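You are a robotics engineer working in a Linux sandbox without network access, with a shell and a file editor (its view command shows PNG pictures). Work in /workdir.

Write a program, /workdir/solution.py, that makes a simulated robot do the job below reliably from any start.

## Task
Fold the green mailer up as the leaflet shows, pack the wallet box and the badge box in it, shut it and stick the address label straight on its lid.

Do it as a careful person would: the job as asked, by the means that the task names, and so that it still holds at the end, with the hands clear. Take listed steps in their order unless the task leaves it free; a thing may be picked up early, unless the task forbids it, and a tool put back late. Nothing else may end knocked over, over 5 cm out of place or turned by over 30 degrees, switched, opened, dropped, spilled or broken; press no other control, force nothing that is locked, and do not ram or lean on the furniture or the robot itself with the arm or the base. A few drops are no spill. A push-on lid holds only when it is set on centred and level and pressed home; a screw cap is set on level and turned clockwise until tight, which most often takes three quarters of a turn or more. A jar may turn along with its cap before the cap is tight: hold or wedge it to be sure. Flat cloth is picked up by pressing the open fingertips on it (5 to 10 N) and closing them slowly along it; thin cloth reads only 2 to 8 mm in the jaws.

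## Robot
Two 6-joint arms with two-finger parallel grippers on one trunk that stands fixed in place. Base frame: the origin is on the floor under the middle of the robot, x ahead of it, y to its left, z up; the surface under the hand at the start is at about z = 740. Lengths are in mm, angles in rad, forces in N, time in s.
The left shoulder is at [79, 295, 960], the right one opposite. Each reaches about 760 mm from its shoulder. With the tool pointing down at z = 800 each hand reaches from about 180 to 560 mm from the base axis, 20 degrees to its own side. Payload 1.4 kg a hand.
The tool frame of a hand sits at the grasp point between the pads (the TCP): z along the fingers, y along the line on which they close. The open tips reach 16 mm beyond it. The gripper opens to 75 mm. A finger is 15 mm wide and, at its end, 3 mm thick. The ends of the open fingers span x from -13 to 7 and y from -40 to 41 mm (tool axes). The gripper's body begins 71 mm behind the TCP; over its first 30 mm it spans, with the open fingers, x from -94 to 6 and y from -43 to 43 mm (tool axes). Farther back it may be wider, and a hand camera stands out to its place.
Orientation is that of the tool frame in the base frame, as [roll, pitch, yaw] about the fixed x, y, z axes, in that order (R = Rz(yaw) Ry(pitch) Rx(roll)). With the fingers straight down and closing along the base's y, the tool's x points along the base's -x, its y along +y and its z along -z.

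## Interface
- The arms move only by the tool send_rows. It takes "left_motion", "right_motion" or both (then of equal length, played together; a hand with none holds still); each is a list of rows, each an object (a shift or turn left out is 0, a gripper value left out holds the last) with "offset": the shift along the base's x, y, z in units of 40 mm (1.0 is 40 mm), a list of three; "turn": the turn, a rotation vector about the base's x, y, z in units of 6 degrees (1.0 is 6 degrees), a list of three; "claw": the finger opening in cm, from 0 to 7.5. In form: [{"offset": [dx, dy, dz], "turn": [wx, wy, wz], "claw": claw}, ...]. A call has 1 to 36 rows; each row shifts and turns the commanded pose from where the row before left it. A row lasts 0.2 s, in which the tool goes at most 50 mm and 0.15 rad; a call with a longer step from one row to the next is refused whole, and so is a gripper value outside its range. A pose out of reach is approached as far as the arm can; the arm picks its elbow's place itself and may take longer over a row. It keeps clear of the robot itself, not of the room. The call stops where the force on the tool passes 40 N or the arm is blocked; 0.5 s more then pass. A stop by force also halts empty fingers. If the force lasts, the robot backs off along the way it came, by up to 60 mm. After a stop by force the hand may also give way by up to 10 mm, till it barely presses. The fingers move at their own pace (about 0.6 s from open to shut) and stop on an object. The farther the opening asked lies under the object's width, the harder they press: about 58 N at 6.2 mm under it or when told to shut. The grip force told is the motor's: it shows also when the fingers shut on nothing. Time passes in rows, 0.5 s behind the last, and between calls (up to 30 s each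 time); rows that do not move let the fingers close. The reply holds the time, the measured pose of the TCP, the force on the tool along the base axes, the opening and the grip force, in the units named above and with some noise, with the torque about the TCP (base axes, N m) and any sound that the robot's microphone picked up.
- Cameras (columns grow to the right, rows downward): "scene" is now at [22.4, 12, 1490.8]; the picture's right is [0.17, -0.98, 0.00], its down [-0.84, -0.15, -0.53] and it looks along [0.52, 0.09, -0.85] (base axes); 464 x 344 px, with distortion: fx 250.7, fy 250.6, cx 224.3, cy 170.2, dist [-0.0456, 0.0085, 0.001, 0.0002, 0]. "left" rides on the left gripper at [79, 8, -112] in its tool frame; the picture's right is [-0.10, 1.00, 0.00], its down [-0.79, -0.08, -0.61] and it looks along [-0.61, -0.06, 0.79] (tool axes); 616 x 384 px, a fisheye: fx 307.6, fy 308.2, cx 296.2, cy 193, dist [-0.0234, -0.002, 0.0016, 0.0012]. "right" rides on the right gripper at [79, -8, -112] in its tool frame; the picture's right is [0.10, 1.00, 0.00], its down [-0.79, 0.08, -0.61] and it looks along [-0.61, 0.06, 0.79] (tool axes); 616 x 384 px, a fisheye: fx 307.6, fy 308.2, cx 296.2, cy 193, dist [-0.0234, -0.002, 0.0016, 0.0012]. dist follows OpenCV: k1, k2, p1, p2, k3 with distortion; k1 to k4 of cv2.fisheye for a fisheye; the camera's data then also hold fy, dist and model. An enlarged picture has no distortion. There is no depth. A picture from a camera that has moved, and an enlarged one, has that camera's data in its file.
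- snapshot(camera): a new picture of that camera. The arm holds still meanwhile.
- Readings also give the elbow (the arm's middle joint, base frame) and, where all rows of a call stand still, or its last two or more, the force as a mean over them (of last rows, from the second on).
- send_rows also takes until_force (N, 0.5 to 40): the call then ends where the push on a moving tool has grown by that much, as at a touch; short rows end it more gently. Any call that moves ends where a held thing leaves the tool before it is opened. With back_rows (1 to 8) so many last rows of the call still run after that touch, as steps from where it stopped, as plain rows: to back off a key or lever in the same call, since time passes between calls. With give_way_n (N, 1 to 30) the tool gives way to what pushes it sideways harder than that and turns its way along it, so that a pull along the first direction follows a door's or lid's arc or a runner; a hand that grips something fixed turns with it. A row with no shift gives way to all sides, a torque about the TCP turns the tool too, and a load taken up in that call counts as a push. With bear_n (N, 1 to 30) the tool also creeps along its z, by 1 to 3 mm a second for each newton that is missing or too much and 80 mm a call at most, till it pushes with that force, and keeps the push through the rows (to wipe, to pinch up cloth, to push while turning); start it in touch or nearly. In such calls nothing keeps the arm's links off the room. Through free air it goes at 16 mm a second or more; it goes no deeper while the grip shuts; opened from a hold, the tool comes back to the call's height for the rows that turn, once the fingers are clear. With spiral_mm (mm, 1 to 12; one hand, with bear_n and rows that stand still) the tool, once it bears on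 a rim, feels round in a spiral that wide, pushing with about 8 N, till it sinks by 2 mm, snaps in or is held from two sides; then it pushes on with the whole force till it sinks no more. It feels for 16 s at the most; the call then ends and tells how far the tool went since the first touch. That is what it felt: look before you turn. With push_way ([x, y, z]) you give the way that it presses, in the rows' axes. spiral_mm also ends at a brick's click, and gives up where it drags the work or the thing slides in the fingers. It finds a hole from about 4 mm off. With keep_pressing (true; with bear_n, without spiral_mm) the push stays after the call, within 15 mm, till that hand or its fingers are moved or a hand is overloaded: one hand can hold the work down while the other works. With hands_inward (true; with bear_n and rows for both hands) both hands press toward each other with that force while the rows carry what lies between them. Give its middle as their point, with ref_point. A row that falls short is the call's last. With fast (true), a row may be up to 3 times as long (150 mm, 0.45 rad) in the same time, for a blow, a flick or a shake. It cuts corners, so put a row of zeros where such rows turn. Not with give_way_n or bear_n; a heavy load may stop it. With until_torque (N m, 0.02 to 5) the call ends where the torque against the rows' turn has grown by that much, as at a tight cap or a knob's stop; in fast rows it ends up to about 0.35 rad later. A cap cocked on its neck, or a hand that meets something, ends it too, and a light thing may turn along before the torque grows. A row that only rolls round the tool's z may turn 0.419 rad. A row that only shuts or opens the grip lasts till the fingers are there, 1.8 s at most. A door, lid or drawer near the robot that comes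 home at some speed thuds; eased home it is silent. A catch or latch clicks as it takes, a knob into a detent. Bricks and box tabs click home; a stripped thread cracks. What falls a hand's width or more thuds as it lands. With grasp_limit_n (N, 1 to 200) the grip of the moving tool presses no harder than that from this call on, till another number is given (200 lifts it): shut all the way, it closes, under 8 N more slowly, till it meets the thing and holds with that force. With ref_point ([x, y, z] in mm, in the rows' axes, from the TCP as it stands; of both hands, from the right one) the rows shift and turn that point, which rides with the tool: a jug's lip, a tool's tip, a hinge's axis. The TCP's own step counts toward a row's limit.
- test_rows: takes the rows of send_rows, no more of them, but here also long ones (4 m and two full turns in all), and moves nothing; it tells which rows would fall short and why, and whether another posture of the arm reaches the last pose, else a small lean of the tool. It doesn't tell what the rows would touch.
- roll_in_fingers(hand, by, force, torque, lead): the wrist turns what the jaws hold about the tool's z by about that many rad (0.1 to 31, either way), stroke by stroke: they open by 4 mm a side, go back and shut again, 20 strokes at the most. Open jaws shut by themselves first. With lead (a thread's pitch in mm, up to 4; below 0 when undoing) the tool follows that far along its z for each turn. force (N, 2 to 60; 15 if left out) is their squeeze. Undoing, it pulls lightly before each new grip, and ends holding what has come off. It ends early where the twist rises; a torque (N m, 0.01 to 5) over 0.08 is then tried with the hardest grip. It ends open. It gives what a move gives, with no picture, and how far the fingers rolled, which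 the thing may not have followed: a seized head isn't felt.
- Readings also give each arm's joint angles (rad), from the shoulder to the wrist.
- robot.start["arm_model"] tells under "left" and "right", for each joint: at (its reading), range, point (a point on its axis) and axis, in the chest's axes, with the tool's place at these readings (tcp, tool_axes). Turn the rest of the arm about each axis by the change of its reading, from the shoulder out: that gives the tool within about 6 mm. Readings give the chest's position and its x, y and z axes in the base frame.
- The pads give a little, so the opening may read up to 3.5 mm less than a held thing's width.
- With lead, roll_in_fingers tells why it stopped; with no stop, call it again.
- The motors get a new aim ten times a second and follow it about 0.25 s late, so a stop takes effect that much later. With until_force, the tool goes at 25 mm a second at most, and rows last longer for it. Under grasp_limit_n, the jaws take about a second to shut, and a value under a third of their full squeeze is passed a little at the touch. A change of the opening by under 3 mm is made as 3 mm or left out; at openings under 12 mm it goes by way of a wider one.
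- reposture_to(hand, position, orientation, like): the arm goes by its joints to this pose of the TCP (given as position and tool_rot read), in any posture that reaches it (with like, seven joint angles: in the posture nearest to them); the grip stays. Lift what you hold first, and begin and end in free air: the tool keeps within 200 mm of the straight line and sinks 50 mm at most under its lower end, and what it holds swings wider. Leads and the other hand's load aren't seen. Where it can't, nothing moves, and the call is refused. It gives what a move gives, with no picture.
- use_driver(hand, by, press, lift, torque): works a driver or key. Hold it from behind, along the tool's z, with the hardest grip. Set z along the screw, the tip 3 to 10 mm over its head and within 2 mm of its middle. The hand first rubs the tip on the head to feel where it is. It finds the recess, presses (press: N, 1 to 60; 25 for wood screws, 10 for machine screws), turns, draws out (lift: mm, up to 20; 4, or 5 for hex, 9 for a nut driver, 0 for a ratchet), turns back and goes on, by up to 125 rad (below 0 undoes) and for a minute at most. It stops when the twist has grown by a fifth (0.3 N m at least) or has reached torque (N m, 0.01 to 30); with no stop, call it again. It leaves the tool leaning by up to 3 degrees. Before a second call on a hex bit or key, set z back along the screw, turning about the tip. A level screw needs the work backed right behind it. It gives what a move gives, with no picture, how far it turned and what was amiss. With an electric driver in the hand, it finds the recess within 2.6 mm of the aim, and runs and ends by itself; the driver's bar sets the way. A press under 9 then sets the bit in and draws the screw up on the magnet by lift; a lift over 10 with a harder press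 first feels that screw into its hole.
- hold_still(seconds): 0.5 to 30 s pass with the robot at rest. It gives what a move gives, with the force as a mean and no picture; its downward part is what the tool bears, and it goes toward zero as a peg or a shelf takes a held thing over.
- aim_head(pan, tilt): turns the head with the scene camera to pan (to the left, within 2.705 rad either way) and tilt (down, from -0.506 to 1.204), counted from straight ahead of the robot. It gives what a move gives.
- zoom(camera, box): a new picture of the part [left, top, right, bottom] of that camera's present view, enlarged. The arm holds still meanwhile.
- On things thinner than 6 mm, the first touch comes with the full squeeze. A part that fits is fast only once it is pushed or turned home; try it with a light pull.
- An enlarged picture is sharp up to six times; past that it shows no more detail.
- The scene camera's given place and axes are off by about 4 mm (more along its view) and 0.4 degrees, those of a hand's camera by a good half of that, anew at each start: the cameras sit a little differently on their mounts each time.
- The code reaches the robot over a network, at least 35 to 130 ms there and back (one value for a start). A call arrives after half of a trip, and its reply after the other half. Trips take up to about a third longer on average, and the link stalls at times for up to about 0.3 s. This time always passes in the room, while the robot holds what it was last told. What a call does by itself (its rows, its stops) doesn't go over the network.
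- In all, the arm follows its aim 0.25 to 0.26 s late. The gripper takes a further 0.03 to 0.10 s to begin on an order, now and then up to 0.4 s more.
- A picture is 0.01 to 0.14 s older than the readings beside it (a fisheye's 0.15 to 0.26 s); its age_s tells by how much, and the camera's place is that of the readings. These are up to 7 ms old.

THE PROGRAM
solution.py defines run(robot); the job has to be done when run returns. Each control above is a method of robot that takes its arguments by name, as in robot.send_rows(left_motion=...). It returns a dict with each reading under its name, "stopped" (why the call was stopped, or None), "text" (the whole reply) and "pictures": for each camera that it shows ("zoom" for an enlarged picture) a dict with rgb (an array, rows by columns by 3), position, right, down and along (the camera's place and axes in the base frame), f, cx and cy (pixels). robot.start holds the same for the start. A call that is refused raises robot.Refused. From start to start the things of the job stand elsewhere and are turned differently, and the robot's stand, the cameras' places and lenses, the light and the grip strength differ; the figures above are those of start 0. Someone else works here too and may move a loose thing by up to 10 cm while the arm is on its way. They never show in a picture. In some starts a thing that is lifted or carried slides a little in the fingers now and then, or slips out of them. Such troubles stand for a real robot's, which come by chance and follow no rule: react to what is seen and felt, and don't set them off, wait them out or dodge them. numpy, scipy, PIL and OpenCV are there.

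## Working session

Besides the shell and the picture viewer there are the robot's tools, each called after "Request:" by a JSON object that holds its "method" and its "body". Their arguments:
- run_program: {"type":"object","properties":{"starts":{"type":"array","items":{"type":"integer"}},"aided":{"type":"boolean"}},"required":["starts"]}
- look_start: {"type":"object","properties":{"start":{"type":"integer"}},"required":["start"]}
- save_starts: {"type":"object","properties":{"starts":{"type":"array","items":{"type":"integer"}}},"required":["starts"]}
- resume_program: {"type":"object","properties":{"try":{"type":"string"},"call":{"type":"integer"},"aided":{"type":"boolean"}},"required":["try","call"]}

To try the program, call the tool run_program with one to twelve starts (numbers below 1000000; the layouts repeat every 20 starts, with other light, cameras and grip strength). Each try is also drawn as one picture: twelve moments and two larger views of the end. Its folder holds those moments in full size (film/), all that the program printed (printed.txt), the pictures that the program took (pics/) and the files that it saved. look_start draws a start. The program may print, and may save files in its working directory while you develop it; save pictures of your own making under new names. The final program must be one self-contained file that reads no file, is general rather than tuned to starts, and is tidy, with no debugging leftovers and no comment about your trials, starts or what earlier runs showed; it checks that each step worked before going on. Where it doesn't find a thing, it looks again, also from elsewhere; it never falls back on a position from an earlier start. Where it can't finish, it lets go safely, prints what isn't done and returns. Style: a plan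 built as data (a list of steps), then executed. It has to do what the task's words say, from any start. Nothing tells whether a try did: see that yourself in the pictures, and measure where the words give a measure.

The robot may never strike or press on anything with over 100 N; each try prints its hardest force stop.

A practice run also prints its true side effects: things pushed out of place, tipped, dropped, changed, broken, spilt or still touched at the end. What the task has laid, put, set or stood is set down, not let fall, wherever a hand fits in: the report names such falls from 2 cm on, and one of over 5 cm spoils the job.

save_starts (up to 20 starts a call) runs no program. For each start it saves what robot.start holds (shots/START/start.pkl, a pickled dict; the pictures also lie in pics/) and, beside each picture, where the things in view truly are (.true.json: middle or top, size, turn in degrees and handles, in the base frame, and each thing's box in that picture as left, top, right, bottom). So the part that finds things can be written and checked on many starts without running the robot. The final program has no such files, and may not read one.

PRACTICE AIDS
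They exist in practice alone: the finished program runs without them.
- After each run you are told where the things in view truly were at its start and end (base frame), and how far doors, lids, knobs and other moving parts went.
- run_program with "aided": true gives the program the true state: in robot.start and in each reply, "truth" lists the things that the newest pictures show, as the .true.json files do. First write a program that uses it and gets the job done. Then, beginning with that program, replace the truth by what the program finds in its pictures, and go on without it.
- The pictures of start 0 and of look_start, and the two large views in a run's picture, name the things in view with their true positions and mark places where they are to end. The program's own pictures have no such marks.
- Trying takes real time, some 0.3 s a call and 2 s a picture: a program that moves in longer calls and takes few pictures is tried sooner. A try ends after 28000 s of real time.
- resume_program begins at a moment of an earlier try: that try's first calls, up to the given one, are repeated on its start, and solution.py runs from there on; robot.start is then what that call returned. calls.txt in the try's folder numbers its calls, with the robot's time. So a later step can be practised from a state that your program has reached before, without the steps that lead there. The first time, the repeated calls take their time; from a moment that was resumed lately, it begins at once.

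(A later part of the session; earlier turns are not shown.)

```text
truly, parts that move: green mailer left wall top turns from 90 (shut) to 0 (open) degrees: -0 at the start, -0.2 to 9.6 on the way, 0.1 at the end; green mailer left inner wall turns from 90 (shut) to 0 (open) degrees: -0 at the start, -0.2 to 52.6 on the way, 27.7 at the end; green mailer left back ear turns from 90 (shut) to 0 (open) degrees: 0 at the start, -1 to 130.9 on the way, 77.1 at the end; green mailer left outer wall turns from 90 (shut) to 0 (open) degrees: -0 at the start, -0.2 to 1 on the way, -0.2 at the end; green mailer right outer wall turns from 90 (shut) to 0 (open) degrees: -0 at the start, -3.5 to 0.2 on the way, 0 at the end; green mailer right wall top turns from 90 (shut) to 0 (open) degrees: -0 at the start, -0.5 to 1 on the way, 0.1 at the end; green mailer right back ear turns from 90 (shut) to 0 (open) degrees: 0 at the start, 0 to 130.7 on the way, 77.1 at the end; green mailer left lid wing turns from 90 (shut) to 0 (open) degrees: 0 at the start, -27.4 to 88.3 on the way, -5.1 at the end
CRASH TypeError("can't multiply sequence by non-int of type 'numpy.bool'")

start 303: the program ran to its end; ended at 1237 s after 382 calls; force stops 2, the hardest at 47 N; side effects: none; picture: runs/109_start303/film.png
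truly, at the start (base frame, mm): green mailer middle [290.0, 157.0, 741.0], turned -114.0 degrees; wallet box middle [346.0, 336.0, 752.0], turned -107.0 degrees; green mailer inside top [294.0, 156.0, 743.0], turned -114.0 degrees; badge box middle [511.0, 352.0, 748.0], turned -122.0 degrees; address label middle [512.0, -269.0, 815.0], turned -122.0 degrees; green mailer right wall top middle [231.0, 24.0, 741.0], turned to 0.0 degrees (shut 90.0, open 0.0); green mailer right back ear middle [322.0, 31.0, 741.0], turned to 0.0 degrees (shut 90.0, open 0.0); green mailer right outer wall middle [245.0, 54.0, 741.0], turned to 0.0 degrees (shut 90.0, open 0.0); green mailer right inner wall middle [219.0, -6.0, 741.0], turned to 0.0 degrees (shut 90.0, open 0.0); green mailer left inner wall middle [361.0, 320.0, 741.0], turned to -0.0 degrees (shut 90.0, open 0.0); green mailer left wall top middle [349.0, 291.0, 741.0], turned to -0.0 degrees (shut 90.0, open 0.0); green mailer left front ear middle [258.0, 283.0, 742.0], turned to -0.0 degrees (shut 90.0, open 0.0); green mailer left outer wall middle [335.0, 261.0, 741.0], turned to -0.0 degrees (shut 90.0, open 0.0); green mailer right lid wing middle [400.0, 7.0, 741.0], turned to 0.0 degrees (shut 90.0, open 0.0); green mailer right front ear middle [176.0, 95.0, 742.0], turned to -0.0 degrees (shut 90.0, open 0.0); green mailer back wall middle [364.0, 125.0, 741.0], turned to -0.0 degrees (shut 90.0, open 0.0)
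truly, at the end (base frame, mm): green mailer middle [416.0, 11.0, 742.0], turned -91.0 degrees; wallet box middle [327.0, 367.0, 749.0], turned -127.0 degrees; green mailer inside top [420.0, 11.0, 743.0], turned -91.0 degrees; badge box middle [505.0, 390.0, 748.0], turned -122.0 degrees; address label middle [512.0, -269.0, 815.0], turned -122.0 degrees; hanger bar middle [375.0, -696.0, 746.0], turned 180.0 degrees; label feeder middle [546.0, -291.0, 777.0], turned -122.0 degrees; green mailer left inner wall middle [418.0, 186.0, 753.0], turned to 23.8 degrees (shut 90.0, open 0.0); green mailer right inner wall middle [414.0, -167.0, 742.0], turned to 0.4 degrees (shut 90.0, open 0.0); green mailer left wall top middle [418.0, 157.0, 742.0], turned to 0.2 degrees (shut 90.0, open 0.0); green mailer right wall top middle [415.0, -135.0, 742.0], turned to 0.3 degrees (shut 90.0, open 0.0); green mailer left front ear middle [381.0, 97.0, 773.0], turned to 75.6 degrees (shut 90.0, open 0.0); green mailer left outer wall middle [417.0, 124.0, 742.0], turned to -0.1 degrees (shut 90.0, open 0.0); green mailer left lid wing middle [492.0, 103.0, 848.0], turned to -4.3 degrees (shut 90.0, open 0.0); green mailer right front ear middle [379.0, -76.0, 773.0], turned to 71.9 degrees (shut 90.0, open 0.0); green mailer right outer wall middle [415.0, -102.0, 741.0], turned to 0.0 degrees (shut 90.0, open 0.0)
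truly, parts that move: green mailer right wall top turns from 90 (shut) to 0 (open) degrees: 0 at the start, -0.5 to 1.8 on the way, 0.3 at the end; green mailer right back ear turns from 90 (shut) to 0 (open) degrees: 0 at the start, -2 to 131.9 on the way, 77.8 at the end; green mailer right outer wall turns from 90 (shut) to 0 (open) degrees: 0 at the start, -3.7 to 0.9 on the way, 0 at the end; green mailer right inner wall turns from 90 (shut) to 0 (open) degrees: 0 at the start, 0 to 0.9 on the way, 0.4 at the end; green mailer left inner wall turns from 90 (shut) to 0 (open) degrees: -0 at the start, -0.9 to 46.8 on the way, 23.8 at the end; green mailer left wall top turns from 90 (shut) to 0 (open) degrees: -0 at the start, -0.4 to 12.1 on the way, 0.2 at the end; green mailer left front ear turns from 90 (shut) to 0 (open) degrees: -0 at the start, -17.8 to 128.6 on the way, 75.6 at the end; green mailer left outer wall turns from 90 (shut) to 0 (open) degrees: -0 at the start, -0.1 to 1 on the way, -0.1 at the end
Trying to stand the front wall up: a move was stopped in row 8 (right hand): the force on the tool passed its limit at 46 N (the readings are from aft
Trying to stand the front wall up: a move was stopped in row 7 (right hand): the force on the tool passed its limit at 47 N (the readings are from aft
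CRASH TypeError("can't multiply sequence by non-int of type 'numpy.bool'")

start 304: the program ran to its end; ended at 1111 s after 344 calls; force stops 0; side effects: none; picture: runs/109_start304/film.png
truly, at the start (base frame, mm): green mailer middle [284.0, 62.0, 742.0], turned -70.0 degrees; wallet box middle [232.0, 290.0, 751.0], turned -177.0 degrees; green mailer inside top [287.0, 64.0, 743.0], turned -70.0 degrees; badge box middle [345.0, 283.0, 748.0], turned -5.0 degrees; address label middle [368.0, -330.0, 815.0], turned -119.0 degrees; green mailer right front ear middle [244.0, -61.0, 742.0], turned to -0.0 degrees (shut 90.0, open 0.0); green mailer right outer wall middle [322.0, -44.0, 742.0], turned to -0.0 degrees (shut 90.0, open 0.0); green mailer left back ear middle [323.0, 186.0, 741.0], turned to 0.0 degrees (shut 90.0, open 0.0); green mailer right wall top middle [334.0, -75.0, 742.0], turned to -0.0 degrees (shut 90.0, open 0.0); green mailer left lid wing middle [403.0, 205.0, 741.0], turned to 0.0 degrees (shut 90.0, open 0.0); green mailer right inner wall middle [345.0, -105.0, 742.0], turned to -0.0 degrees (shut 90.0, open 0.0); green mailer left outer wall middle [245.0, 168.0, 742.0], turned to 0.0 degrees (shut 90.0, open 0.0); green mailer left wall top middle [234.0, 199.0, 742.0], turned to -0.0 degrees (shut 90.0, open 0.0); green mailer front wall middle [208.0, 35.0, 742.0], turned to -0.0 degrees (shut 90.0, open 0.0); green mailer left inner wall middle [223.0, 229.0, 742.0], turned to -0.0 degrees (shut 90.0, open 0.0); green mailer right back ear middle [394.0, -7.0, 741.0], turned to 0.0 degrees (shut 90.0, open 0.0)
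truly, at the end (base frame, mm): green mailer middle [415.0, 25.0, 742.0], turned -91.0 degrees; wallet box middle [327.0, 405.0, 749.0], turned -177.0 degrees; green mailer inside top [419.0, 24.0, 743.0], turned -91.0 degrees; badge box middle [489.0, 394.0, 748.0], turned -10.0 degrees; address label middle [368.0, -330.0, 815.0], turned -119.0 degrees; label feeder middle [403.0, -350.0, 777.0], turned -119.0 degrees; green mailer left inner wall middle [418.0, 201.0, 749.0], turned to 15.2 degrees (shut 90.0, open 0.0); hanger bar middle [375.0, -746.0, 746.0], turned 180.0 degrees; green mailer left wall top middle [418.0, 170.0, 741.0], turned to 0.1 degrees (shut 90.0, open 0.0); green mailer right inner wall middle [412.0, -153.0, 742.0], turned to 0.5 degrees (shut 90.0, open 0.0); green mailer left front ear middle [384.0, 108.0, 772.0], turned to 81.2 degrees (shut 90.0, open 0.0); green mailer left outer wall middle [417.0, 138.0, 742.0], turned to -0.1 degrees (shut 90.0, open 0.0); green mailer right wall top middle [413.0, -121.0, 742.0], turned to 0.1 degrees (shut 90.0, open 0.0); green mailer left lid wing middle [507.0, 116.0, 844.0], turned to -3.1 degrees (shut 90.0, open 0.0); green mailer left back ear middle [457.0, 109.0, 775.0], turned to 77.4 degrees (shut 90.0, open 0.0)
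truly, parts that move: green mailer right front ear turns from 90 (shut) to 0 (open) degrees: -0 at the start, -30 to 131.7 on the way, 73.3 at the end; green mailer right outer wall turns from 90 (shut) to 0 (open) degrees: -0 at the start, -3.5 to 0.9 on the way, 0 at the end; green mailer left back ear turns from 90 (shut) to 0 (open) degrees: 0 at the start, 0 to 131.4 on the way, 77.4 at the end; green mailer right wall top turns from 90 (shut) to 0 (open) degrees: -0 at the start, -0.5 to 1.7 on the way, 0.1 at the end; green mailer left lid wing turns from 90 (shut) to 0 (open) degrees: 0 at the start, -24.3 to 52.3 on the way, -3.1 at the end; green mailer right inner wall turns from 90 (shut) to 0 (open) degrees: -0 at the start, -0 to 0.9 on the way, 0.5 at the end; green mailer left outer wall turns from 90 (shut) to 0 (open) degrees: 0 at the start, -0.1 to 0.9 on the way, -0.1 at the end; green mailer left wall top turns from 90 (shut) to 0 (open) degrees: -0 at the start, -0.6 to 8.6 on the way, 0.1 at the end
Trying to stand the back wall up: a move went out of reach, approached as far as the arm can: row 1 (row 1: the arm would meet the robot's body; short
Trying to stand the back wall up: a move went out of reach, approached as far as the arm can: row 1 (row 1: the arm would meet the robot's body; short
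CRASH TypeError("can't multiply sequence by non-int of type 'numpy.bool'")

start 305: the program ran to its end; ended at 1262 s after 360 calls; force stops 0; side effects: none; picture: runs/109_start305/film.png
truly, at the start (base frame, mm): green mailer middle [334.0, 62.0, 741.0], turned -57.0 degrees; wallet box middle [323.0, 293.0, 749.0], turned 141.0 degrees; green mailer inside top [338.0, 64.0, 743.0], turned -57.0 degrees; badge box middle [627.0, 306.0, 748.0], turned -71.0 degrees; address label middle [329.0, -351.0, 815.0], turned -79.0 degrees; green mailer right front ear middle [322.0, -67.0, 741.0], turned to -0.0 degrees (shut 90.0, open 0.0); green mailer left back ear middle [346.0, 191.0, 741.0], turned to 0.0 degrees (shut 90.0, open 0.0); green mailer left lid wing middle [420.0, 227.0, 741.0], turned to 0.0 degrees (shut 90.0, open 0.0); green mailer left outer wall middle [274.0, 158.0, 741.0], turned to -0.0 degrees (shut 90.0, open 0.0); green mailer right outer wall middle [395.0, -33.0, 741.0], turned to -0.0 degrees (shut 90.0, open 0.0); green mailer left wall top middle [256.0, 185.0, 741.0], turned to -0.0 degrees (shut 90.0, open 0.0); green mailer right wall top middle [413.0, -61.0, 741.0], turned to -0.0 degrees (shut 90.0, open 0.0); green mailer left inner wall middle [239.0, 212.0, 741.0], turned to -0.0 degrees (shut 90.0, open 0.0); green mailer right inner wall middle [430.0, -88.0, 741.0], turned to -0.0 degrees (shut 90.0, open 0.0); green mailer back wall middle [403.0, 106.0, 741.0], turned to -0.0 degrees (shut 90.0, open 0.0); green mailer front wall middle [266.0, 19.0, 741.0], turned to 0.0 degrees (shut 90.0, open 0.0)
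truly, at the end (base frame, mm): green mailer middle [402.0, 0.0, 741.0], turned -89.0 degrees; wallet box middle [323.0, 390.0, 749.0], turned 141.0 degrees; green mailer inside top [406.0, 0.0, 743.0], turned -89.0 degrees; badge box middle [504.0, 387.0, 748.0], turned -71.0 degrees; address label middle [329.0, -351.0, 815.0], turned -79.0 degrees; label feeder middle [369.0, -343.0, 777.0], turned -79.0 degrees; green mailer left inner wall middle [398.0, 176.0, 750.0], turned to 16.7 degrees (shut 90.0, open 0.0); green mailer right inner wall middle [406.0, -178.0, 742.0], turned to 0.3 degrees (shut 90.0, open 0.0); green mailer left wall top middle [399.0, 145.0, 742.0], turned to -0.0 degrees (shut 90.0, open 0.0); hanger bar middle [425.0, -746.0, 746.0], turned 180.0 degrees; green mailer right wall top middle [405.0, -146.0, 742.0], turned to 0.2 degrees (shut 90.0, open 0.0); green mailer left lid wing middle [467.0, 95.0, 850.0], turned to -0.1 degrees (shut 90.0, open 0.0); green mailer left front ear middle [367.0, 84.0, 772.0], turned to 77.5 degrees (shut 90.0, open 0.0); green mailer left outer wall middle [400.0, 113.0, 742.0], turned to 0.0 degrees (shut 90.0, open 0.0); green mailer right front ear middle [371.0, -86.0, 772.0], turned to 76.0 degrees (shut 90.0, open 0.0); green mailer right lid wing middle [471.0, -92.0, 850.0], turned to -1.2 degrees (shut 90.0, open 0.0)
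truly, parts that move: green mailer right front ear turns from 90 (shut) to 0 (open) degrees: -0 at the start, -6.7 to 129 on the way, 76 at the end; green mailer left back ear turns from 90 (shut) to 0 (open) degrees: 0 at the start, -10.2 to 133 on the way, 78.5 at the end; green mailer left lid wing turns from 90 (shut) to 0 (open) degrees: 0 at the start, -29.8 to 90.9 on the way, -0.1 at the end; green mailer left outer wall turns from 90 (shut) to 0 (open) degrees: -0 at the start, -0.1 to 0.8 on the way, 0 at the end; green mailer right outer wall turns from 90 (shut) to 0 (open) degrees: -0 at the start, -2.7 to 0.9 on the way, 0 at the end; green mailer left wall top turns from 90 (shut) to 0 (open) degrees: -0 at the start, -0.6 to 0.5 on the way, -0 at the end; green mailer right wall top turns from 90 (shut) to 0 (open) degrees: -0 at the start, -0.3 to 1.5 on the way, 0.2 at the end; green mailer left inner wall turns from 90 (shut) to 0 (open) degrees: -0 at the start, -0.4 to 36.1 on the way, 16.7 at the end
Trying to crease the left wing: the fingertip doesn't find the edge of the card.
CRASH TypeError("can't multiply sequence by non-int of type 'numpy.bool'")

start 307: the program ran to its end; ended at 1001 s after 299 calls; force stops 0; side effects: none; picture: runs/109_start307/film.png
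truly, at the start (base frame, mm): green mailer middle [311.0, 195.0, 741.0], turned -82.0 degrees; wallet box middle [584.0, 301.0, 751.0], turned -42.0 degrees; green mailer inside top [315.0, 196.0, 743.0], turned -82.0 degrees; badge box middle [470.0, 484.0, 748.0], turned 48.0 degrees; address label middle [529.0, -138.0, 815.0], turned -94.0 degrees; green mailer right front ear middle [247.0, 82.0, 741.0], turned to -0.0 degrees (shut 90.0, open 0.0); green mailer left outer wall middle [295.0, 307.0, 741.0], turned to 0.0 degrees (shut 90.0, open 0.0); green mailer right wall top middle [332.0, 51.0, 742.0], turned to -0.0 degrees (shut 90.0, open 0.0); green mailer left back ear middle [375.0, 308.0, 741.0], turned to 0.0 degrees (shut 90.0, open 0.0); green mailer left wall top middle [290.0, 340.0, 741.0], turned to -0.0 degrees (shut 90.0, open 0.0); green mailer right outer wall middle [327.0, 83.0, 742.0], turned to -0.0 degrees (shut 90.0, open 0.0); green mailer right inner wall middle [337.0, 19.0, 742.0], turned to -0.0 degrees (shut 90.0, open 0.0); green mailer left inner wall middle [285.0, 371.0, 742.0], turned to -0.0 degrees (shut 90.0, open 0.0); green mailer left front ear middle [217.0, 285.0, 741.0], turned to 0.0 degrees (shut 90.0, open 0.0); green mailer back wall middle [391.0, 207.0, 742.0], turned to 0.0 degrees (shut 90.0, open 0.0); green mailer left lid wing middle [456.0, 311.0, 741.0], turned to 0.0 degrees (shut 90.0, open 0.0)
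truly, at the end (base frame, mm): green mailer middle [389.0, -27.0, 742.0], turned -96.0 degrees; wallet box middle [511.0, 395.0, 749.0], turned -42.0 degrees; green mailer inside top [393.0, -27.0, 743.0], turned -96.0 degrees; badge box middle [400.0, 469.0, 748.0], turned 47.0 degrees; address label middle [529.0, -138.0, 815.0], turned -94.0 degrees; hanger bar middle [425.0, -646.0, 746.0], turned 180.0 degrees; green mailer right inner wall middle [370.0, -204.0, 742.0], turned to 0.5 degrees (shut 90.0, open 0.0); green mailer right wall top middle [374.0, -172.0, 742.0], turned to 0.2 degrees (shut 90.0, open 0.0); green mailer right lid wing middle [449.0, -127.0, 849.0], turned to -1.5 degrees (shut 90.0, open 0.0); green mailer right outer wall middle [377.0, -139.0, 742.0], turned to 0.0 degrees (shut 90.0, open 0.0); green mailer right front ear middle [347.0, -110.0, 772.0], turned to 72.7 degrees (shut 90.0, open 0.0); green mailer left inner wall middle [407.0, 149.0, 750.0], turned to 17.3 degrees (shut 90.0, open 0.0); green mailer right back ear middle [414.0, -114.0, 773.0], turned to 79.8 degrees (shut 90.0, open 0.0); green mailer left wall top middle [404.0, 118.0, 741.0], turned to 0.1 degrees (shut 90.0, open 0.0)
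truly, parts that move: green mailer right front ear turns from 90 (shut) to 0 (open) degrees: -0 at the start, -7.7 to 128 on the way, 72.7 at the end; green mailer left outer wall turns from 90 (shut) to 0 (open) degrees: 0 at the start, -0.1 to 0.3 on the way, 0 at the end; green mailer right wall top turns from 90 (shut) to 0 (open) degrees: -0 at the start, -0.5 to 0.4 on the way, 0.2 at the end; green mailer left back ear turns from 90 (shut) to 0 (open) degrees: 0 at the start, -5.6 to 128.4 on the way, 75.5 at the end; green mailer left wall top turns from 90 (shut) to 0 (open) degrees: -0 at the start, -0.3 to 7.4 on the way, 0.1 at the end; green mailer right outer wall turns from 90 (shut) to 0 (open) degrees: -0 at the start, -1.1 to 0.5 on the way, 0 at the end; green mailer right inner wall turns from 90 (shut) to 0 (open) degrees: -0 at the start, -0 to 0.6 on the way, 0.5 at the end; green mailer left inner wall turns from 90 (shut) to 0 (open) degrees: -0 at the start, -0.4 to 36.9 on the way, 17.3 at the end
CRASH TypeError("can't multiply sequence by non-int of type 'numpy.bool'")

start 308: the program ran to its end; ended at 201 s after 101 calls; force stops 0; side effects: none; picture: runs/109_start308/film.png
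truly, at the start (base frame, mm): green mailer middle [450.0, 162.0, 741.0], turned -56.0 degrees; wallet box middle [477.0, 414.0, 749.0], turned 73.0 degrees; green mailer inside top [453.0, 164.0, 743.0], turned -56.0 degrees; badge box middle [601.0, 297.0, 751.0], turned 120.0 degrees; address label middle [551.0, -137.0, 815.0], turned -67.0 degrees; green mailer left front ear middle [326.0, 203.0, 741.0], turned to -0.0 degrees (shut 90.0, open 0.0); green mailer left wall top middle [368.0, 283.0, 741.0], turned to 0.0 degrees (shut 90.0, open 0.0); green mailer left outer wall middle [387.0, 256.0, 741.0], turned to 0.0 degrees (shut 90.0, open 0.0); green mailer left inner wall middle [350.0, 310.0, 741.0], turned to 0.0 degrees (shut 90.0, open 0.0); green mailer front wall middle [383.0, 117.0, 742.0], turned to -0.0 degrees (shut 90.0, open 0.0); green mailer left back ear middle [458.0, 292.0, 741.0], turned to 0.0 degrees (shut 90.0, open 0.0); green mailer right front ear middle [441.0, 33.0, 742.0], turned to -0.0 degrees (shut 90.0, open 0.0); green mailer back wall middle [517.0, 208.0, 741.0], turned to -0.0 degrees (shut 90.0, open 0.0); green mailer left lid wing middle [531.0, 330.0, 741.0], turned to 0.0 degrees (shut 90.0, open 0.0); green mailer right outer wall middle [513.0, 69.0, 741.0], turned to -0.0 degrees (shut 90.0, open 0.0); green mailer right wall top middle [531.0, 41.0, 741.0], turned to -0.0 degrees (shut 90.0, open 0.0)
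truly, at the end (base frame, mm): green mailer middle [450.0, 162.0, 741.0], turned -56.0 degrees; wallet box middle [477.0, 414.0, 749.0], turned 73.0 degrees; green mailer inside top [453.0, 164.0, 743.0], turned -56.0 degrees; badge box middle [601.0, 297.0, 751.0], turned 120.0 degrees; address label middle [551.0, -137.0, 815.0], turned -67.0 degrees; green mailer left inner wall middle [350.0, 310.0, 741.0], turned to 0.0 degrees (shut 90.0, open 0.0); green mailer left wall top middle [368.0, 283.0, 741.0], turned to 0.0 degrees (shut 90.0, open 0.0); green mailer left outer wall middle [387.0, 256.0, 741.0], turned to 0.0 degrees (shut 90.0, open 0.0); green mailer left back ear middle [458.0, 292.0, 741.0], turned to 0.0 degrees (shut 90.0, open 0.0); green mailer left front ear middle [326.0, 203.0, 741.0], turned to -0.0 degrees (shut 90.0, open 0.0); green mailer left lid wing middle [531.0, 330.0, 741.0], turned to 0.0 degrees (shut 90.0, open 0.0); hanger bar middle [475.0, -646.0, 746.0], turned 180.0 degrees; green mailer back wall middle [517.0, 208.0, 741.0], turned to -0.0 degrees (shut 90.0, open 0.0); green mailer front wall middle [383.0, 117.0, 742.0], turned to -0.0 degrees (shut 90.0, open 0.0); green mailer lid middle [583.0, 252.0, 741.0], turned to -0.0 degrees (shut 90.0, open 0.0)
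truly, parts that move: green mailer left front ear turns from 90 (shut) to 0 (open) degrees: -0 at the start, -0 to -0 on the way, -0 at the end; green mailer left wall top turns from 90 (shut) to 0 (open) degrees: 0 at the start, 0 to 0 on the way, 0 at the end; green mailer left outer wall turns from 90 (shut) to 0 (open) degrees: 0 at the start, 0 to 0 on the way, 0 at the end; green mailer left inner wall turns from 90 (shut) to 0 (open) degrees: 0 at the start, 0 to 0 on the way, 0 at the end; green mailer front wall turns from 90 (shut) to 0 (open) degrees: -0 at the start, -0 to -0 on the way, -0 at the end; green mailer left back ear turns from 90 (shut) to 0 (open) degrees: 0 at the start, 0 to 0 on the way, 0 at the end; green mailer right front ear turns from 90 (shut) to 0 (open) degrees: -0 at the start, -0 to -0 on the way, -0 at the end; green mailer back wall turns from 90 (shut) to 0 (open) degrees: -0 at the start, -0 to -0 on the way, -0 at the end
Trying to find the things and where the hands truly are: the right hand's camera doesn't see enough of the blank.
Trying to find the things and where the hands truly are: the right hand's camera doesn't see enough of the blank.
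Trying to find the things and where the hands truly are: the right hand's camera doesn't see enough of the blank.
Trying to find the things and where the hands truly are: the right hand's camera doesn't see enough of the blank.
STOPPED 4 tries to find the things and where the hands truly are have failed

start 309: the program ran to its end; ended at 1272 s after 382 calls; force stops 0; side effects: none; picture: runs/109_start309/film.png
truly, at the start (base frame, mm): green mailer middle [286.0, 32.0, 742.0], turned -118.0 degrees; wallet box middle [440.0, 195.0, 751.0], turned -117.0 degrees; green mailer inside top [290.0, 31.0, 743.0], turned -118.0 degrees; badge box middle [556.0, 253.0, 748.0], turned -90.0 degrees; address label middle [446.0, -307.0, 815.0], turned -52.0 degrees; green mailer left inner wall middle [371.0, 189.0, 742.0], turned to -0.0 degrees (shut 90.0, open 0.0); green mailer left wall top middle [356.0, 161.0, 742.0], turned to -0.0 degrees (shut 90.0, open 0.0); green mailer left outer wall middle [340.0, 132.0, 742.0], turned to 0.0 degrees (shut 90.0, open 0.0); green mailer left front ear middle [265.0, 160.0, 742.0], turned to -0.0 degrees (shut 90.0, open 0.0); green mailer left back ear middle [405.0, 85.0, 741.0], turned to 0.0 degrees (shut 90.0, open 0.0); green mailer right back ear middle [308.0, -95.0, 741.0], turned to 0.0 degrees (shut 90.0, open 0.0); green mailer right lid wing middle [384.0, -126.0, 742.0], turned to 0.0 degrees (shut 90.0, open 0.0); green mailer right outer wall middle [233.0, -67.0, 742.0], turned to -0.0 degrees (shut 90.0, open 0.0); green mailer right wall top middle [217.0, -96.0, 742.0], turned to -0.0 degrees (shut 90.0, open 0.0); green mailer back wall middle [358.0, -6.0, 741.0], turned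 to 0.0 degrees (shut 90.0, open 0.0); green mailer right inner wall middle [202.0, -124.0, 742.0], turned to -0.0 degrees (shut 90.0, open 0.0)
truly, at the end (base frame, mm): green mailer middle [415.0, 34.0, 741.0], turned -77.0 degrees; wallet box middle [414.0, 434.0, 749.0], turned 176.0 degrees; green mailer inside top [419.0, 35.0, 743.0], turned -77.0 degrees; badge box middle [322.0, 387.0, 748.0], turned -90.0 degrees; address label middle [446.0, -307.0, 815.0], turned -52.0 degrees; label feeder middle [478.0, -282.0, 777.0], turned -52.0 degrees; green mailer left inner wall middle [375.0, 206.0, 751.0], turned to 19.5 degrees (shut 90.0, open 0.0); green mailer left wall top middle [382.0, 176.0, 742.0], turned to 0.1 degrees (shut 90.0, open 0.0); green mailer left lid wing middle [455.0, 140.0, 850.0], turned to 1.0 degrees (shut 90.0, open 0.0); hanger bar middle [375.0, -746.0, 746.0], turned 180.0 degrees; green mailer left outer wall middle [389.0, 144.0, 742.0], turned to 0.0 degrees (shut 90.0, open 0.0); green mailer left front ear middle [361.0, 109.0, 773.0], turned to 76.4 degrees (shut 90.0, open 0.0); green mailer left back ear middle [428.0, 125.0, 772.0], turned to 75.9 degrees (shut 90.0, open 0.0); green mailer right inner wall middle [456.0, -139.0, 742.0], turned to 0.6 degrees (shut 90.0, open 0.0)
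truly, parts that move: green mailer left inner wall turns from 90 (shut) to 0 (open) degrees: -0 at the start, -0.2 to 40.2 on the way, 19.5 at the end; green mailer left wall top turns from 90 (shut) to 0 (open) degrees: -0 at the start, -0.5 to 2 on the way, 0.1 at the end; green mailer left outer wall turns from 90 (shut) to 0 (open) degrees: 0 at the start, -5.8 to 1.7 on the way, 0 at the end; green mailer left front ear turns from 90 (shut) to 0 (open) degrees: -0 at the start, -16.4 to 129.8 on the way, 76.4 at the end; green mailer left back ear turns from 90 (shut) to 0 (open) degrees: 0 at the start, -12.8 to 128.8 on the way, 75.9 at the end; green mailer right back ear turns from 90 (shut) to 0 (open) degrees: 0 at the start, -12.8 to 133.7 on the way, 79 at the end; green mailer right lid wing turns from 90 (shut) to 0 (open) degrees: 0 at the start, -1 to 0 on the way, -1 at the end; green mailer right outer wall turns from 90 (shut) to 0 (open) degrees: -0 at the start, -6.2 to 2.2 on the way, 0 at the end
CRASH TypeError("can't multiply sequence by non-int of type 'numpy.bool'")

start 310: the program ran to its end; ended at 959 s after 287 calls; force stops 1, the hardest at 40 N; side effects: none; picture: runs/109_start310/film.png
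truly, at the start (base frame, mm): green mailer middle [395.0, 98.0, 741.0], turned -80.0 degrees; wallet box middle [462.0, 361.0, 749.0], turned -114.0 degrees; green mailer inside top [399.0, 99.0, 743.0], turned -80.0 degrees; badge box middle [577.0, 192.0, 751.0], turned 124.0 degrees; address label middle [536.0, -343.0, 815.0], turned -79.0 degrees; green mailer right front ear middle [334.0, -16.0, 742.0], turned to -0.0 degrees (shut 90.0, open 0.0); green mailer left front ear middle [299.0, 186.0, 741.0], turned to -0.0 degrees (shut 90.0, open 0.0); green mailer left outer wall middle [375.0, 210.0, 741.0], turned to 0.0 degrees (shut 90.0, open 0.0); green mailer front wall middle [315.0, 84.0, 742.0], turned to -0.0 degrees (shut 90.0, open 0.0); green mailer left wall top middle [370.0, 242.0, 741.0], turned to -0.0 degrees (shut 90.0, open 0.0); green mailer left inner wall middle [364.0, 274.0, 741.0], turned to -0.0 degrees (shut 90.0, open 0.0); green mailer right wall top middle [420.0, -45.0, 742.0], turned to -0.0 degrees (shut 90.0, open 0.0); green mailer right outer wall middle [414.0, -13.0, 742.0], turned to -0.0 degrees (shut 90.0, open 0.0); green mailer right inner wall middle [425.0, -77.0, 742.0], turned to -0.0 degrees (shut 90.0, open 0.0); green mailer left back ear middle [455.0, 213.0, 741.0], turned to 0.0 degrees (shut 90.0, open 0.0); green mailer back wall middle [475.0, 112.0, 741.0], turned to -0.0 degrees (shut 90.0, open 0.0)
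truly, at the end (base frame, mm): green mailer middle [401.0, 3.0, 741.0], turned -86.0 degrees; wallet box middle [464.0, 394.0, 749.0], turned -114.0 degrees; green mailer inside top [405.0, 3.0, 743.0], turned -86.0 degrees; badge box middle [321.0, 395.0, 748.0], turned 146.0 degrees; address label middle [536.0, -343.0, 815.0], turned -79.0 degrees; green mailer left inner wall middle [389.0, 177.0, 754.0], turned to 26.1 degrees (shut 90.0, open 0.0); label feeder middle [575.0, -335.0, 777.0], turned -79.0 degrees; green mailer right inner wall middle [413.0, -175.0, 742.0], turned to 0.5 degrees (shut 90.0, open 0.0); green mailer left wall top middle [391.0, 148.0, 742.0], turned to -0.0 degrees (shut 90.0, open 0.0); green mailer right wall top middle [411.0, -143.0, 742.0], turned to 0.4 degrees (shut 90.0, open 0.0); green mailer left lid wing middle [463.0, 101.0, 849.0], turned to 3.0 degrees (shut 90.0, open 0.0); green mailer right front ear middle [372.0, -84.0, 773.0], turned to 77.9 degrees (shut 90.0, open 0.0); green mailer left front ear middle [360.0, 86.0, 773.0], turned to 75.4 degrees (shut 90.0, open 0.0); green mailer left outer wall middle [393.0, 116.0, 742.0], turned to 0.0 degrees (shut 90.0, open 0.0); hanger bar middle [475.0, -746.0, 746.0], turned 180.0 degrees; green mailer right outer wall middle [409.0, -110.0, 742.0], turned to 0.0 degrees (shut 90.0, open 0.0)
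truly, parts that move: green mailer right front ear turns from 90 (shut) to 0 (open) degrees: -0 at the start, -16.4 to 132.1 on the way, 77.9 at the end; green mailer left front ear turns from 90 (shut) to 0 (open) degrees: -0 at the start, -26.3 to 128.1 on the way, 75.4 at the end; green mailer left outer wall turns from 90 (shut) to 0 (open) degrees: 0 at the start, -2.4 to 0.6 on the way, 0 at the end; green mailer front wall turns from 90 (shut) to 0 (open) degrees: -0 at the start, -0 to 133 on the way, 79.2 at the end; green mailer left wall top turns from 90 (shut) to 0 (open) degrees: -0 at the start, -0.6 to 9.5 on the way, -0 at the end; green mailer left inner wall turns from 90 (shut) to 0 (open) degrees: -0 at the start, -0.9 to 50.1 on the way, 26.1 at the end; green mailer right wall top turns from 90 (shut) to 0 (open) degrees: -0 at the start, -0.6 to 0.8 on the way, 0.4 at the end; green mailer right outer wall turns from 90 (shut) to 0 (open) degrees: -0 at the start, -1.6 to 0.7 on the way, 0 at the end
Trying to crease the front wall: a move was stopped in row 5 (left hand): the force on the tool passed its limit at 40 N (the readings are from after 
CRASH TypeError("can't multiply sequence by non-int of type 'numpy.bool'")

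start 312: the program ran to its end; ended at 1027 s after 318 calls; force stops 0; side effects: none; picture: runs/109_start312/film.png
truly, at the start (base frame, mm): green mailer middle [448.0, 3.0, 741.0], turned -117.0 degrees; wallet box middle [444.0, 290.0, 749.0], turned -51.0 degrees; green mailer inside top [451.0, 1.0, 743.0], turned -117.0 degrees; badge box middle [615.0, 301.0, 748.0], turned -106.0 degrees; address label middle [628.0, -310.0, 815.0], turned -73.0 degrees; green mailer right inner wall middle [368.0, -156.0, 741.0], turned to -0.0 degrees (shut 90.0, open 0.0); green mailer right wall top middle [383.0, -128.0, 741.0], turned to -0.0 degrees (shut 90.0, open 0.0); green mailer right front ear middle [331.0, -53.0, 741.0], turned to -0.0 degrees (shut 90.0, open 0.0); green mailer right outer wall middle [397.0, -98.0, 741.0], turned to -0.0 degrees (shut 90.0, open 0.0); green mailer right back ear middle [473.0, -124.0, 741.0], turned to 0.0 degrees (shut 90.0, open 0.0); green mailer front wall middle [376.0, 39.0, 741.0], turned to 0.0 degrees (shut 90.0, open 0.0); green mailer back wall middle [521.0, -33.0, 741.0], turned to -0.0 degrees (shut 90.0, open 0.0); green mailer right lid wing middle [550.0, -153.0, 741.0], turned to 0.0 degrees (shut 90.0, open 0.0); green mailer left front ear middle [422.0, 130.0, 741.0], turned to -0.0 degrees (shut 90.0, open 0.0); green mailer lid middle [591.0, -69.0, 741.0], turned to -0.0 degrees (shut 90.0, open 0.0); green mailer left outer wall middle [498.0, 104.0, 741.0], turned to -0.0 degrees (shut 90.0, open 0.0)
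truly, at the end (base frame, mm): green mailer middle [411.0, 10.0, 741.0], turned -93.0 degrees; wallet box middle [442.0, 394.0, 749.0], turned -51.0 degrees; green mailer inside top [415.0, 10.0, 743.0], turned -93.0 degrees; badge box middle [523.0, 451.0, 748.0], turned -105.0 degrees; green mailer left inner wall middle [421.0, 187.0, 748.0], turned to 13.6 degrees (shut 90.0, open 0.0); green mailer right inner wall middle [401.0, -168.0, 742.0], turned to 0.6 degrees (shut 90.0, open 0.0); green mailer left wall top middle [419.0, 155.0, 742.0], turned to -1.3 degrees (shut 90.0, open 0.0); green mailer right wall top middle [403.0, -136.0, 742.0], turned to 0.2 degrees (shut 90.0, open 0.0); green mailer right front ear middle [343.0, -88.0, 768.0], turned to -12.4 degrees (shut 90.0, open 0.0); green mailer left front ear middle [380.0, 97.0, 774.0], turned to 76.8 degrees (shut 90.0, open 0.0); green mailer left lid wing middle [485.0, 99.0, 849.0], turned to 2.7 degrees (shut 90.0, open 0.0); green mailer left outer wall middle [418.0, 123.0, 742.0], turned to 0.1 degrees (shut 90.0, open 0.0); green mailer right lid wing middle [476.0, -87.0, 849.0], turned to -1.4 degrees (shut 90.0, open 0.0); green mailer right outer wall middle [405.0, -103.0, 742.0], turned to 0.0 degrees (shut 90.0, open 0.0)
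truly, parts that move: green mailer right inner wall turns from 90 (shut) to 0 (open) degrees: -0 at the start, -0 to 2.8 on the way, 0.6 at the end; green mailer right wall top turns from 90 (shut) to 0 (open) degrees: -0 at the start, -0.5 to 1.7 on the way, 0.2 at the end; green mailer right front ear turns from 90 (shut) to 0 (open) degrees: -0 at the start, -32.7 to -0 on the way, -12.4 at the end; green mailer right outer wall turns from 90 (shut) to 0 (open) degrees: -0 at the start, -6.1 to 1.5 on the way, 0 at the end; green mailer right back ear turns from 90 (shut) to 0 (open) degrees: 0 at the start, -5.1 to 132.8 on the way, 78.4 at the end; green mailer front wall turns from 90 (shut) to 0 (open) degrees: 0 at the start, 0 to 139 on the way, 77.8 at the end; green mailer back wall turns from 90 (shut) to 0 (open) degrees: -0 at the start, -0 to 92.7 on the way, 80.5 at the end; green mailer right lid wing turns from 90 (shut) to 0 (open) degrees: 0 at the start, -1.4 to 0 on the way, -1.4 at the end
CRASH TypeError("can't multiply sequence by non-int of type 'numpy.bool'")

start 319: the program ran to its end; ended at 1072 s after 315 calls; force stops 0; side effects: none; picture: runs/109_start319/film.png
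truly, at the start (base frame, mm): green mailer middle [259.0, 60.0, 741.0], turned -118.0 degrees; wallet box middle [283.0, 255.0, 751.0], turned -180.0 degrees; green mailer inside top [263.0, 59.0, 743.0], turned -118.0 degrees; badge box middle [442.0, 365.0, 748.0], turned 154.0 degrees; address label middle [399.0, -271.0, 815.0], turned -119.0 degrees; green mailer right back ear middle [282.0, -67.0, 741.0], turned to 0.0 degrees (shut 90.0, open 0.0); green mailer right outer wall middle [207.0, -40.0, 741.0], turned to 0.0 degrees (shut 90.0, open 0.0); green mailer back wall middle [331.0, 23.0, 741.0], turned to -0.0 degrees (shut 90.0, open 0.0); green mailer right wall top middle [191.0, -69.0, 741.0], turned to 0.0 degrees (shut 90.0, open 0.0); green mailer right lid wing middle [358.0, -97.0, 741.0], turned to 0.0 degrees (shut 90.0, open 0.0); green mailer right inner wall middle [177.0, -97.0, 741.0], turned to 0.0 degrees (shut 90.0, open 0.0); green mailer lid middle [401.0, -14.0, 741.0], turned to -0.0 degrees (shut 90.0, open 0.0); green mailer right front ear middle [141.0, 7.0, 742.0], turned to -0.0 degrees (shut 90.0, open 0.0); green mailer front wall middle [188.0, 98.0, 742.0], turned to 0.0 degrees (shut 90.0, open 0.0); green mailer left inner wall middle [342.0, 218.0, 741.0], turned to 0.0 degrees (shut 90.0, open 0.0); green mailer left wall top middle [327.0, 189.0, 741.0], turned to -0.0 degrees (shut 90.0, open 0.0)
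truly, at the end (base frame, mm): green mailer middle [375.0, 36.0, 742.0], turned -81.0 degrees; wallet box middle [320.0, 391.0, 749.0], turned -179.0 degrees; green mailer inside top [379.0, 36.0, 743.0], turned -81.0 degrees; badge box middle [453.0, 395.0, 748.0], turned 154.0 degrees; address label middle [399.0, -271.0, 815.0], turned -119.0 degrees; label feeder middle [434.0, -291.0, 777.0], turned -119.0 degrees; green mailer left inner wall middle [348.0, 211.0, 748.0], turned to 12.7 degrees (shut 90.0, open 0.0); green mailer left wall top middle [353.0, 180.0, 742.0], turned to 0.2 degrees (shut 90.0, open 0.0); green mailer left lid wing middle [432.0, 139.0, 849.0], turned to -0.4 degrees (shut 90.0, open 0.0); green mailer left outer wall middle [358.0, 147.0, 741.0], turned to -0.0 degrees (shut 90.0, open 0.0); green mailer left front ear middle [330.0, 113.0, 772.0], turned to 80.7 degrees (shut 90.0, open 0.0); green mailer left back ear middle [397.0, 125.0, 773.0], turned to 77.1 degrees (shut 90.0, open 0.0); green mailer right inner wall middle [402.0, -140.0, 742.0], turned to 0.3 degrees (shut 90.0, open 0.0); green mailer right wall top middle [397.0, -109.0, 742.0], turned to 0.5 degrees (shut 90.0, open 0.0); hanger bar middle [375.0, -796.0, 746.0], turned 180.0 degrees
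truly, parts that move: green mailer right back ear turns from 90 (shut) to 0 (open) degrees: 0 at the start, -3.2 to 130.3 on the way, 76.9 at the end; green mailer right outer wall turns from 90 (shut) to 0 (open) degrees: 0 at the start, -1.7 to 0.5 on the way, -0 at the end; green mailer back wall turns from 90 (shut) to 0 (open) degrees: -0 at the start, -0 to 92.7 on the way, 79.3 at the end; green mailer right wall top turns from 90 (shut) to 0 (open) degrees: 0 at the start, -0.3 to 0.7 on the way, 0.5 at the end; green mailer right lid wing turns from 90 (shut) to 0 (open) degrees: 0 at the start, -1.4 to 0 on the way, -1.4 at the end; green mailer right inner wall turns from 90 (shut) to 0 (open) degrees: 0 at the start, 0 to 1.1 on the way, 0.3 at the end; green mailer lid turns from 90 (shut) to 0 (open) degrees: -0 at the start, -0.2 to 6.3 on the way, -0.2 at the end; green mailer right front ear turns from 90 (shut) to 0 (open) degrees: -0 at the start, -20.1 to 130.1 on the way, 76.9 at the end
CRASH TypeError("can't multiply sequence by non-int of type 'numpy.bool'")
```

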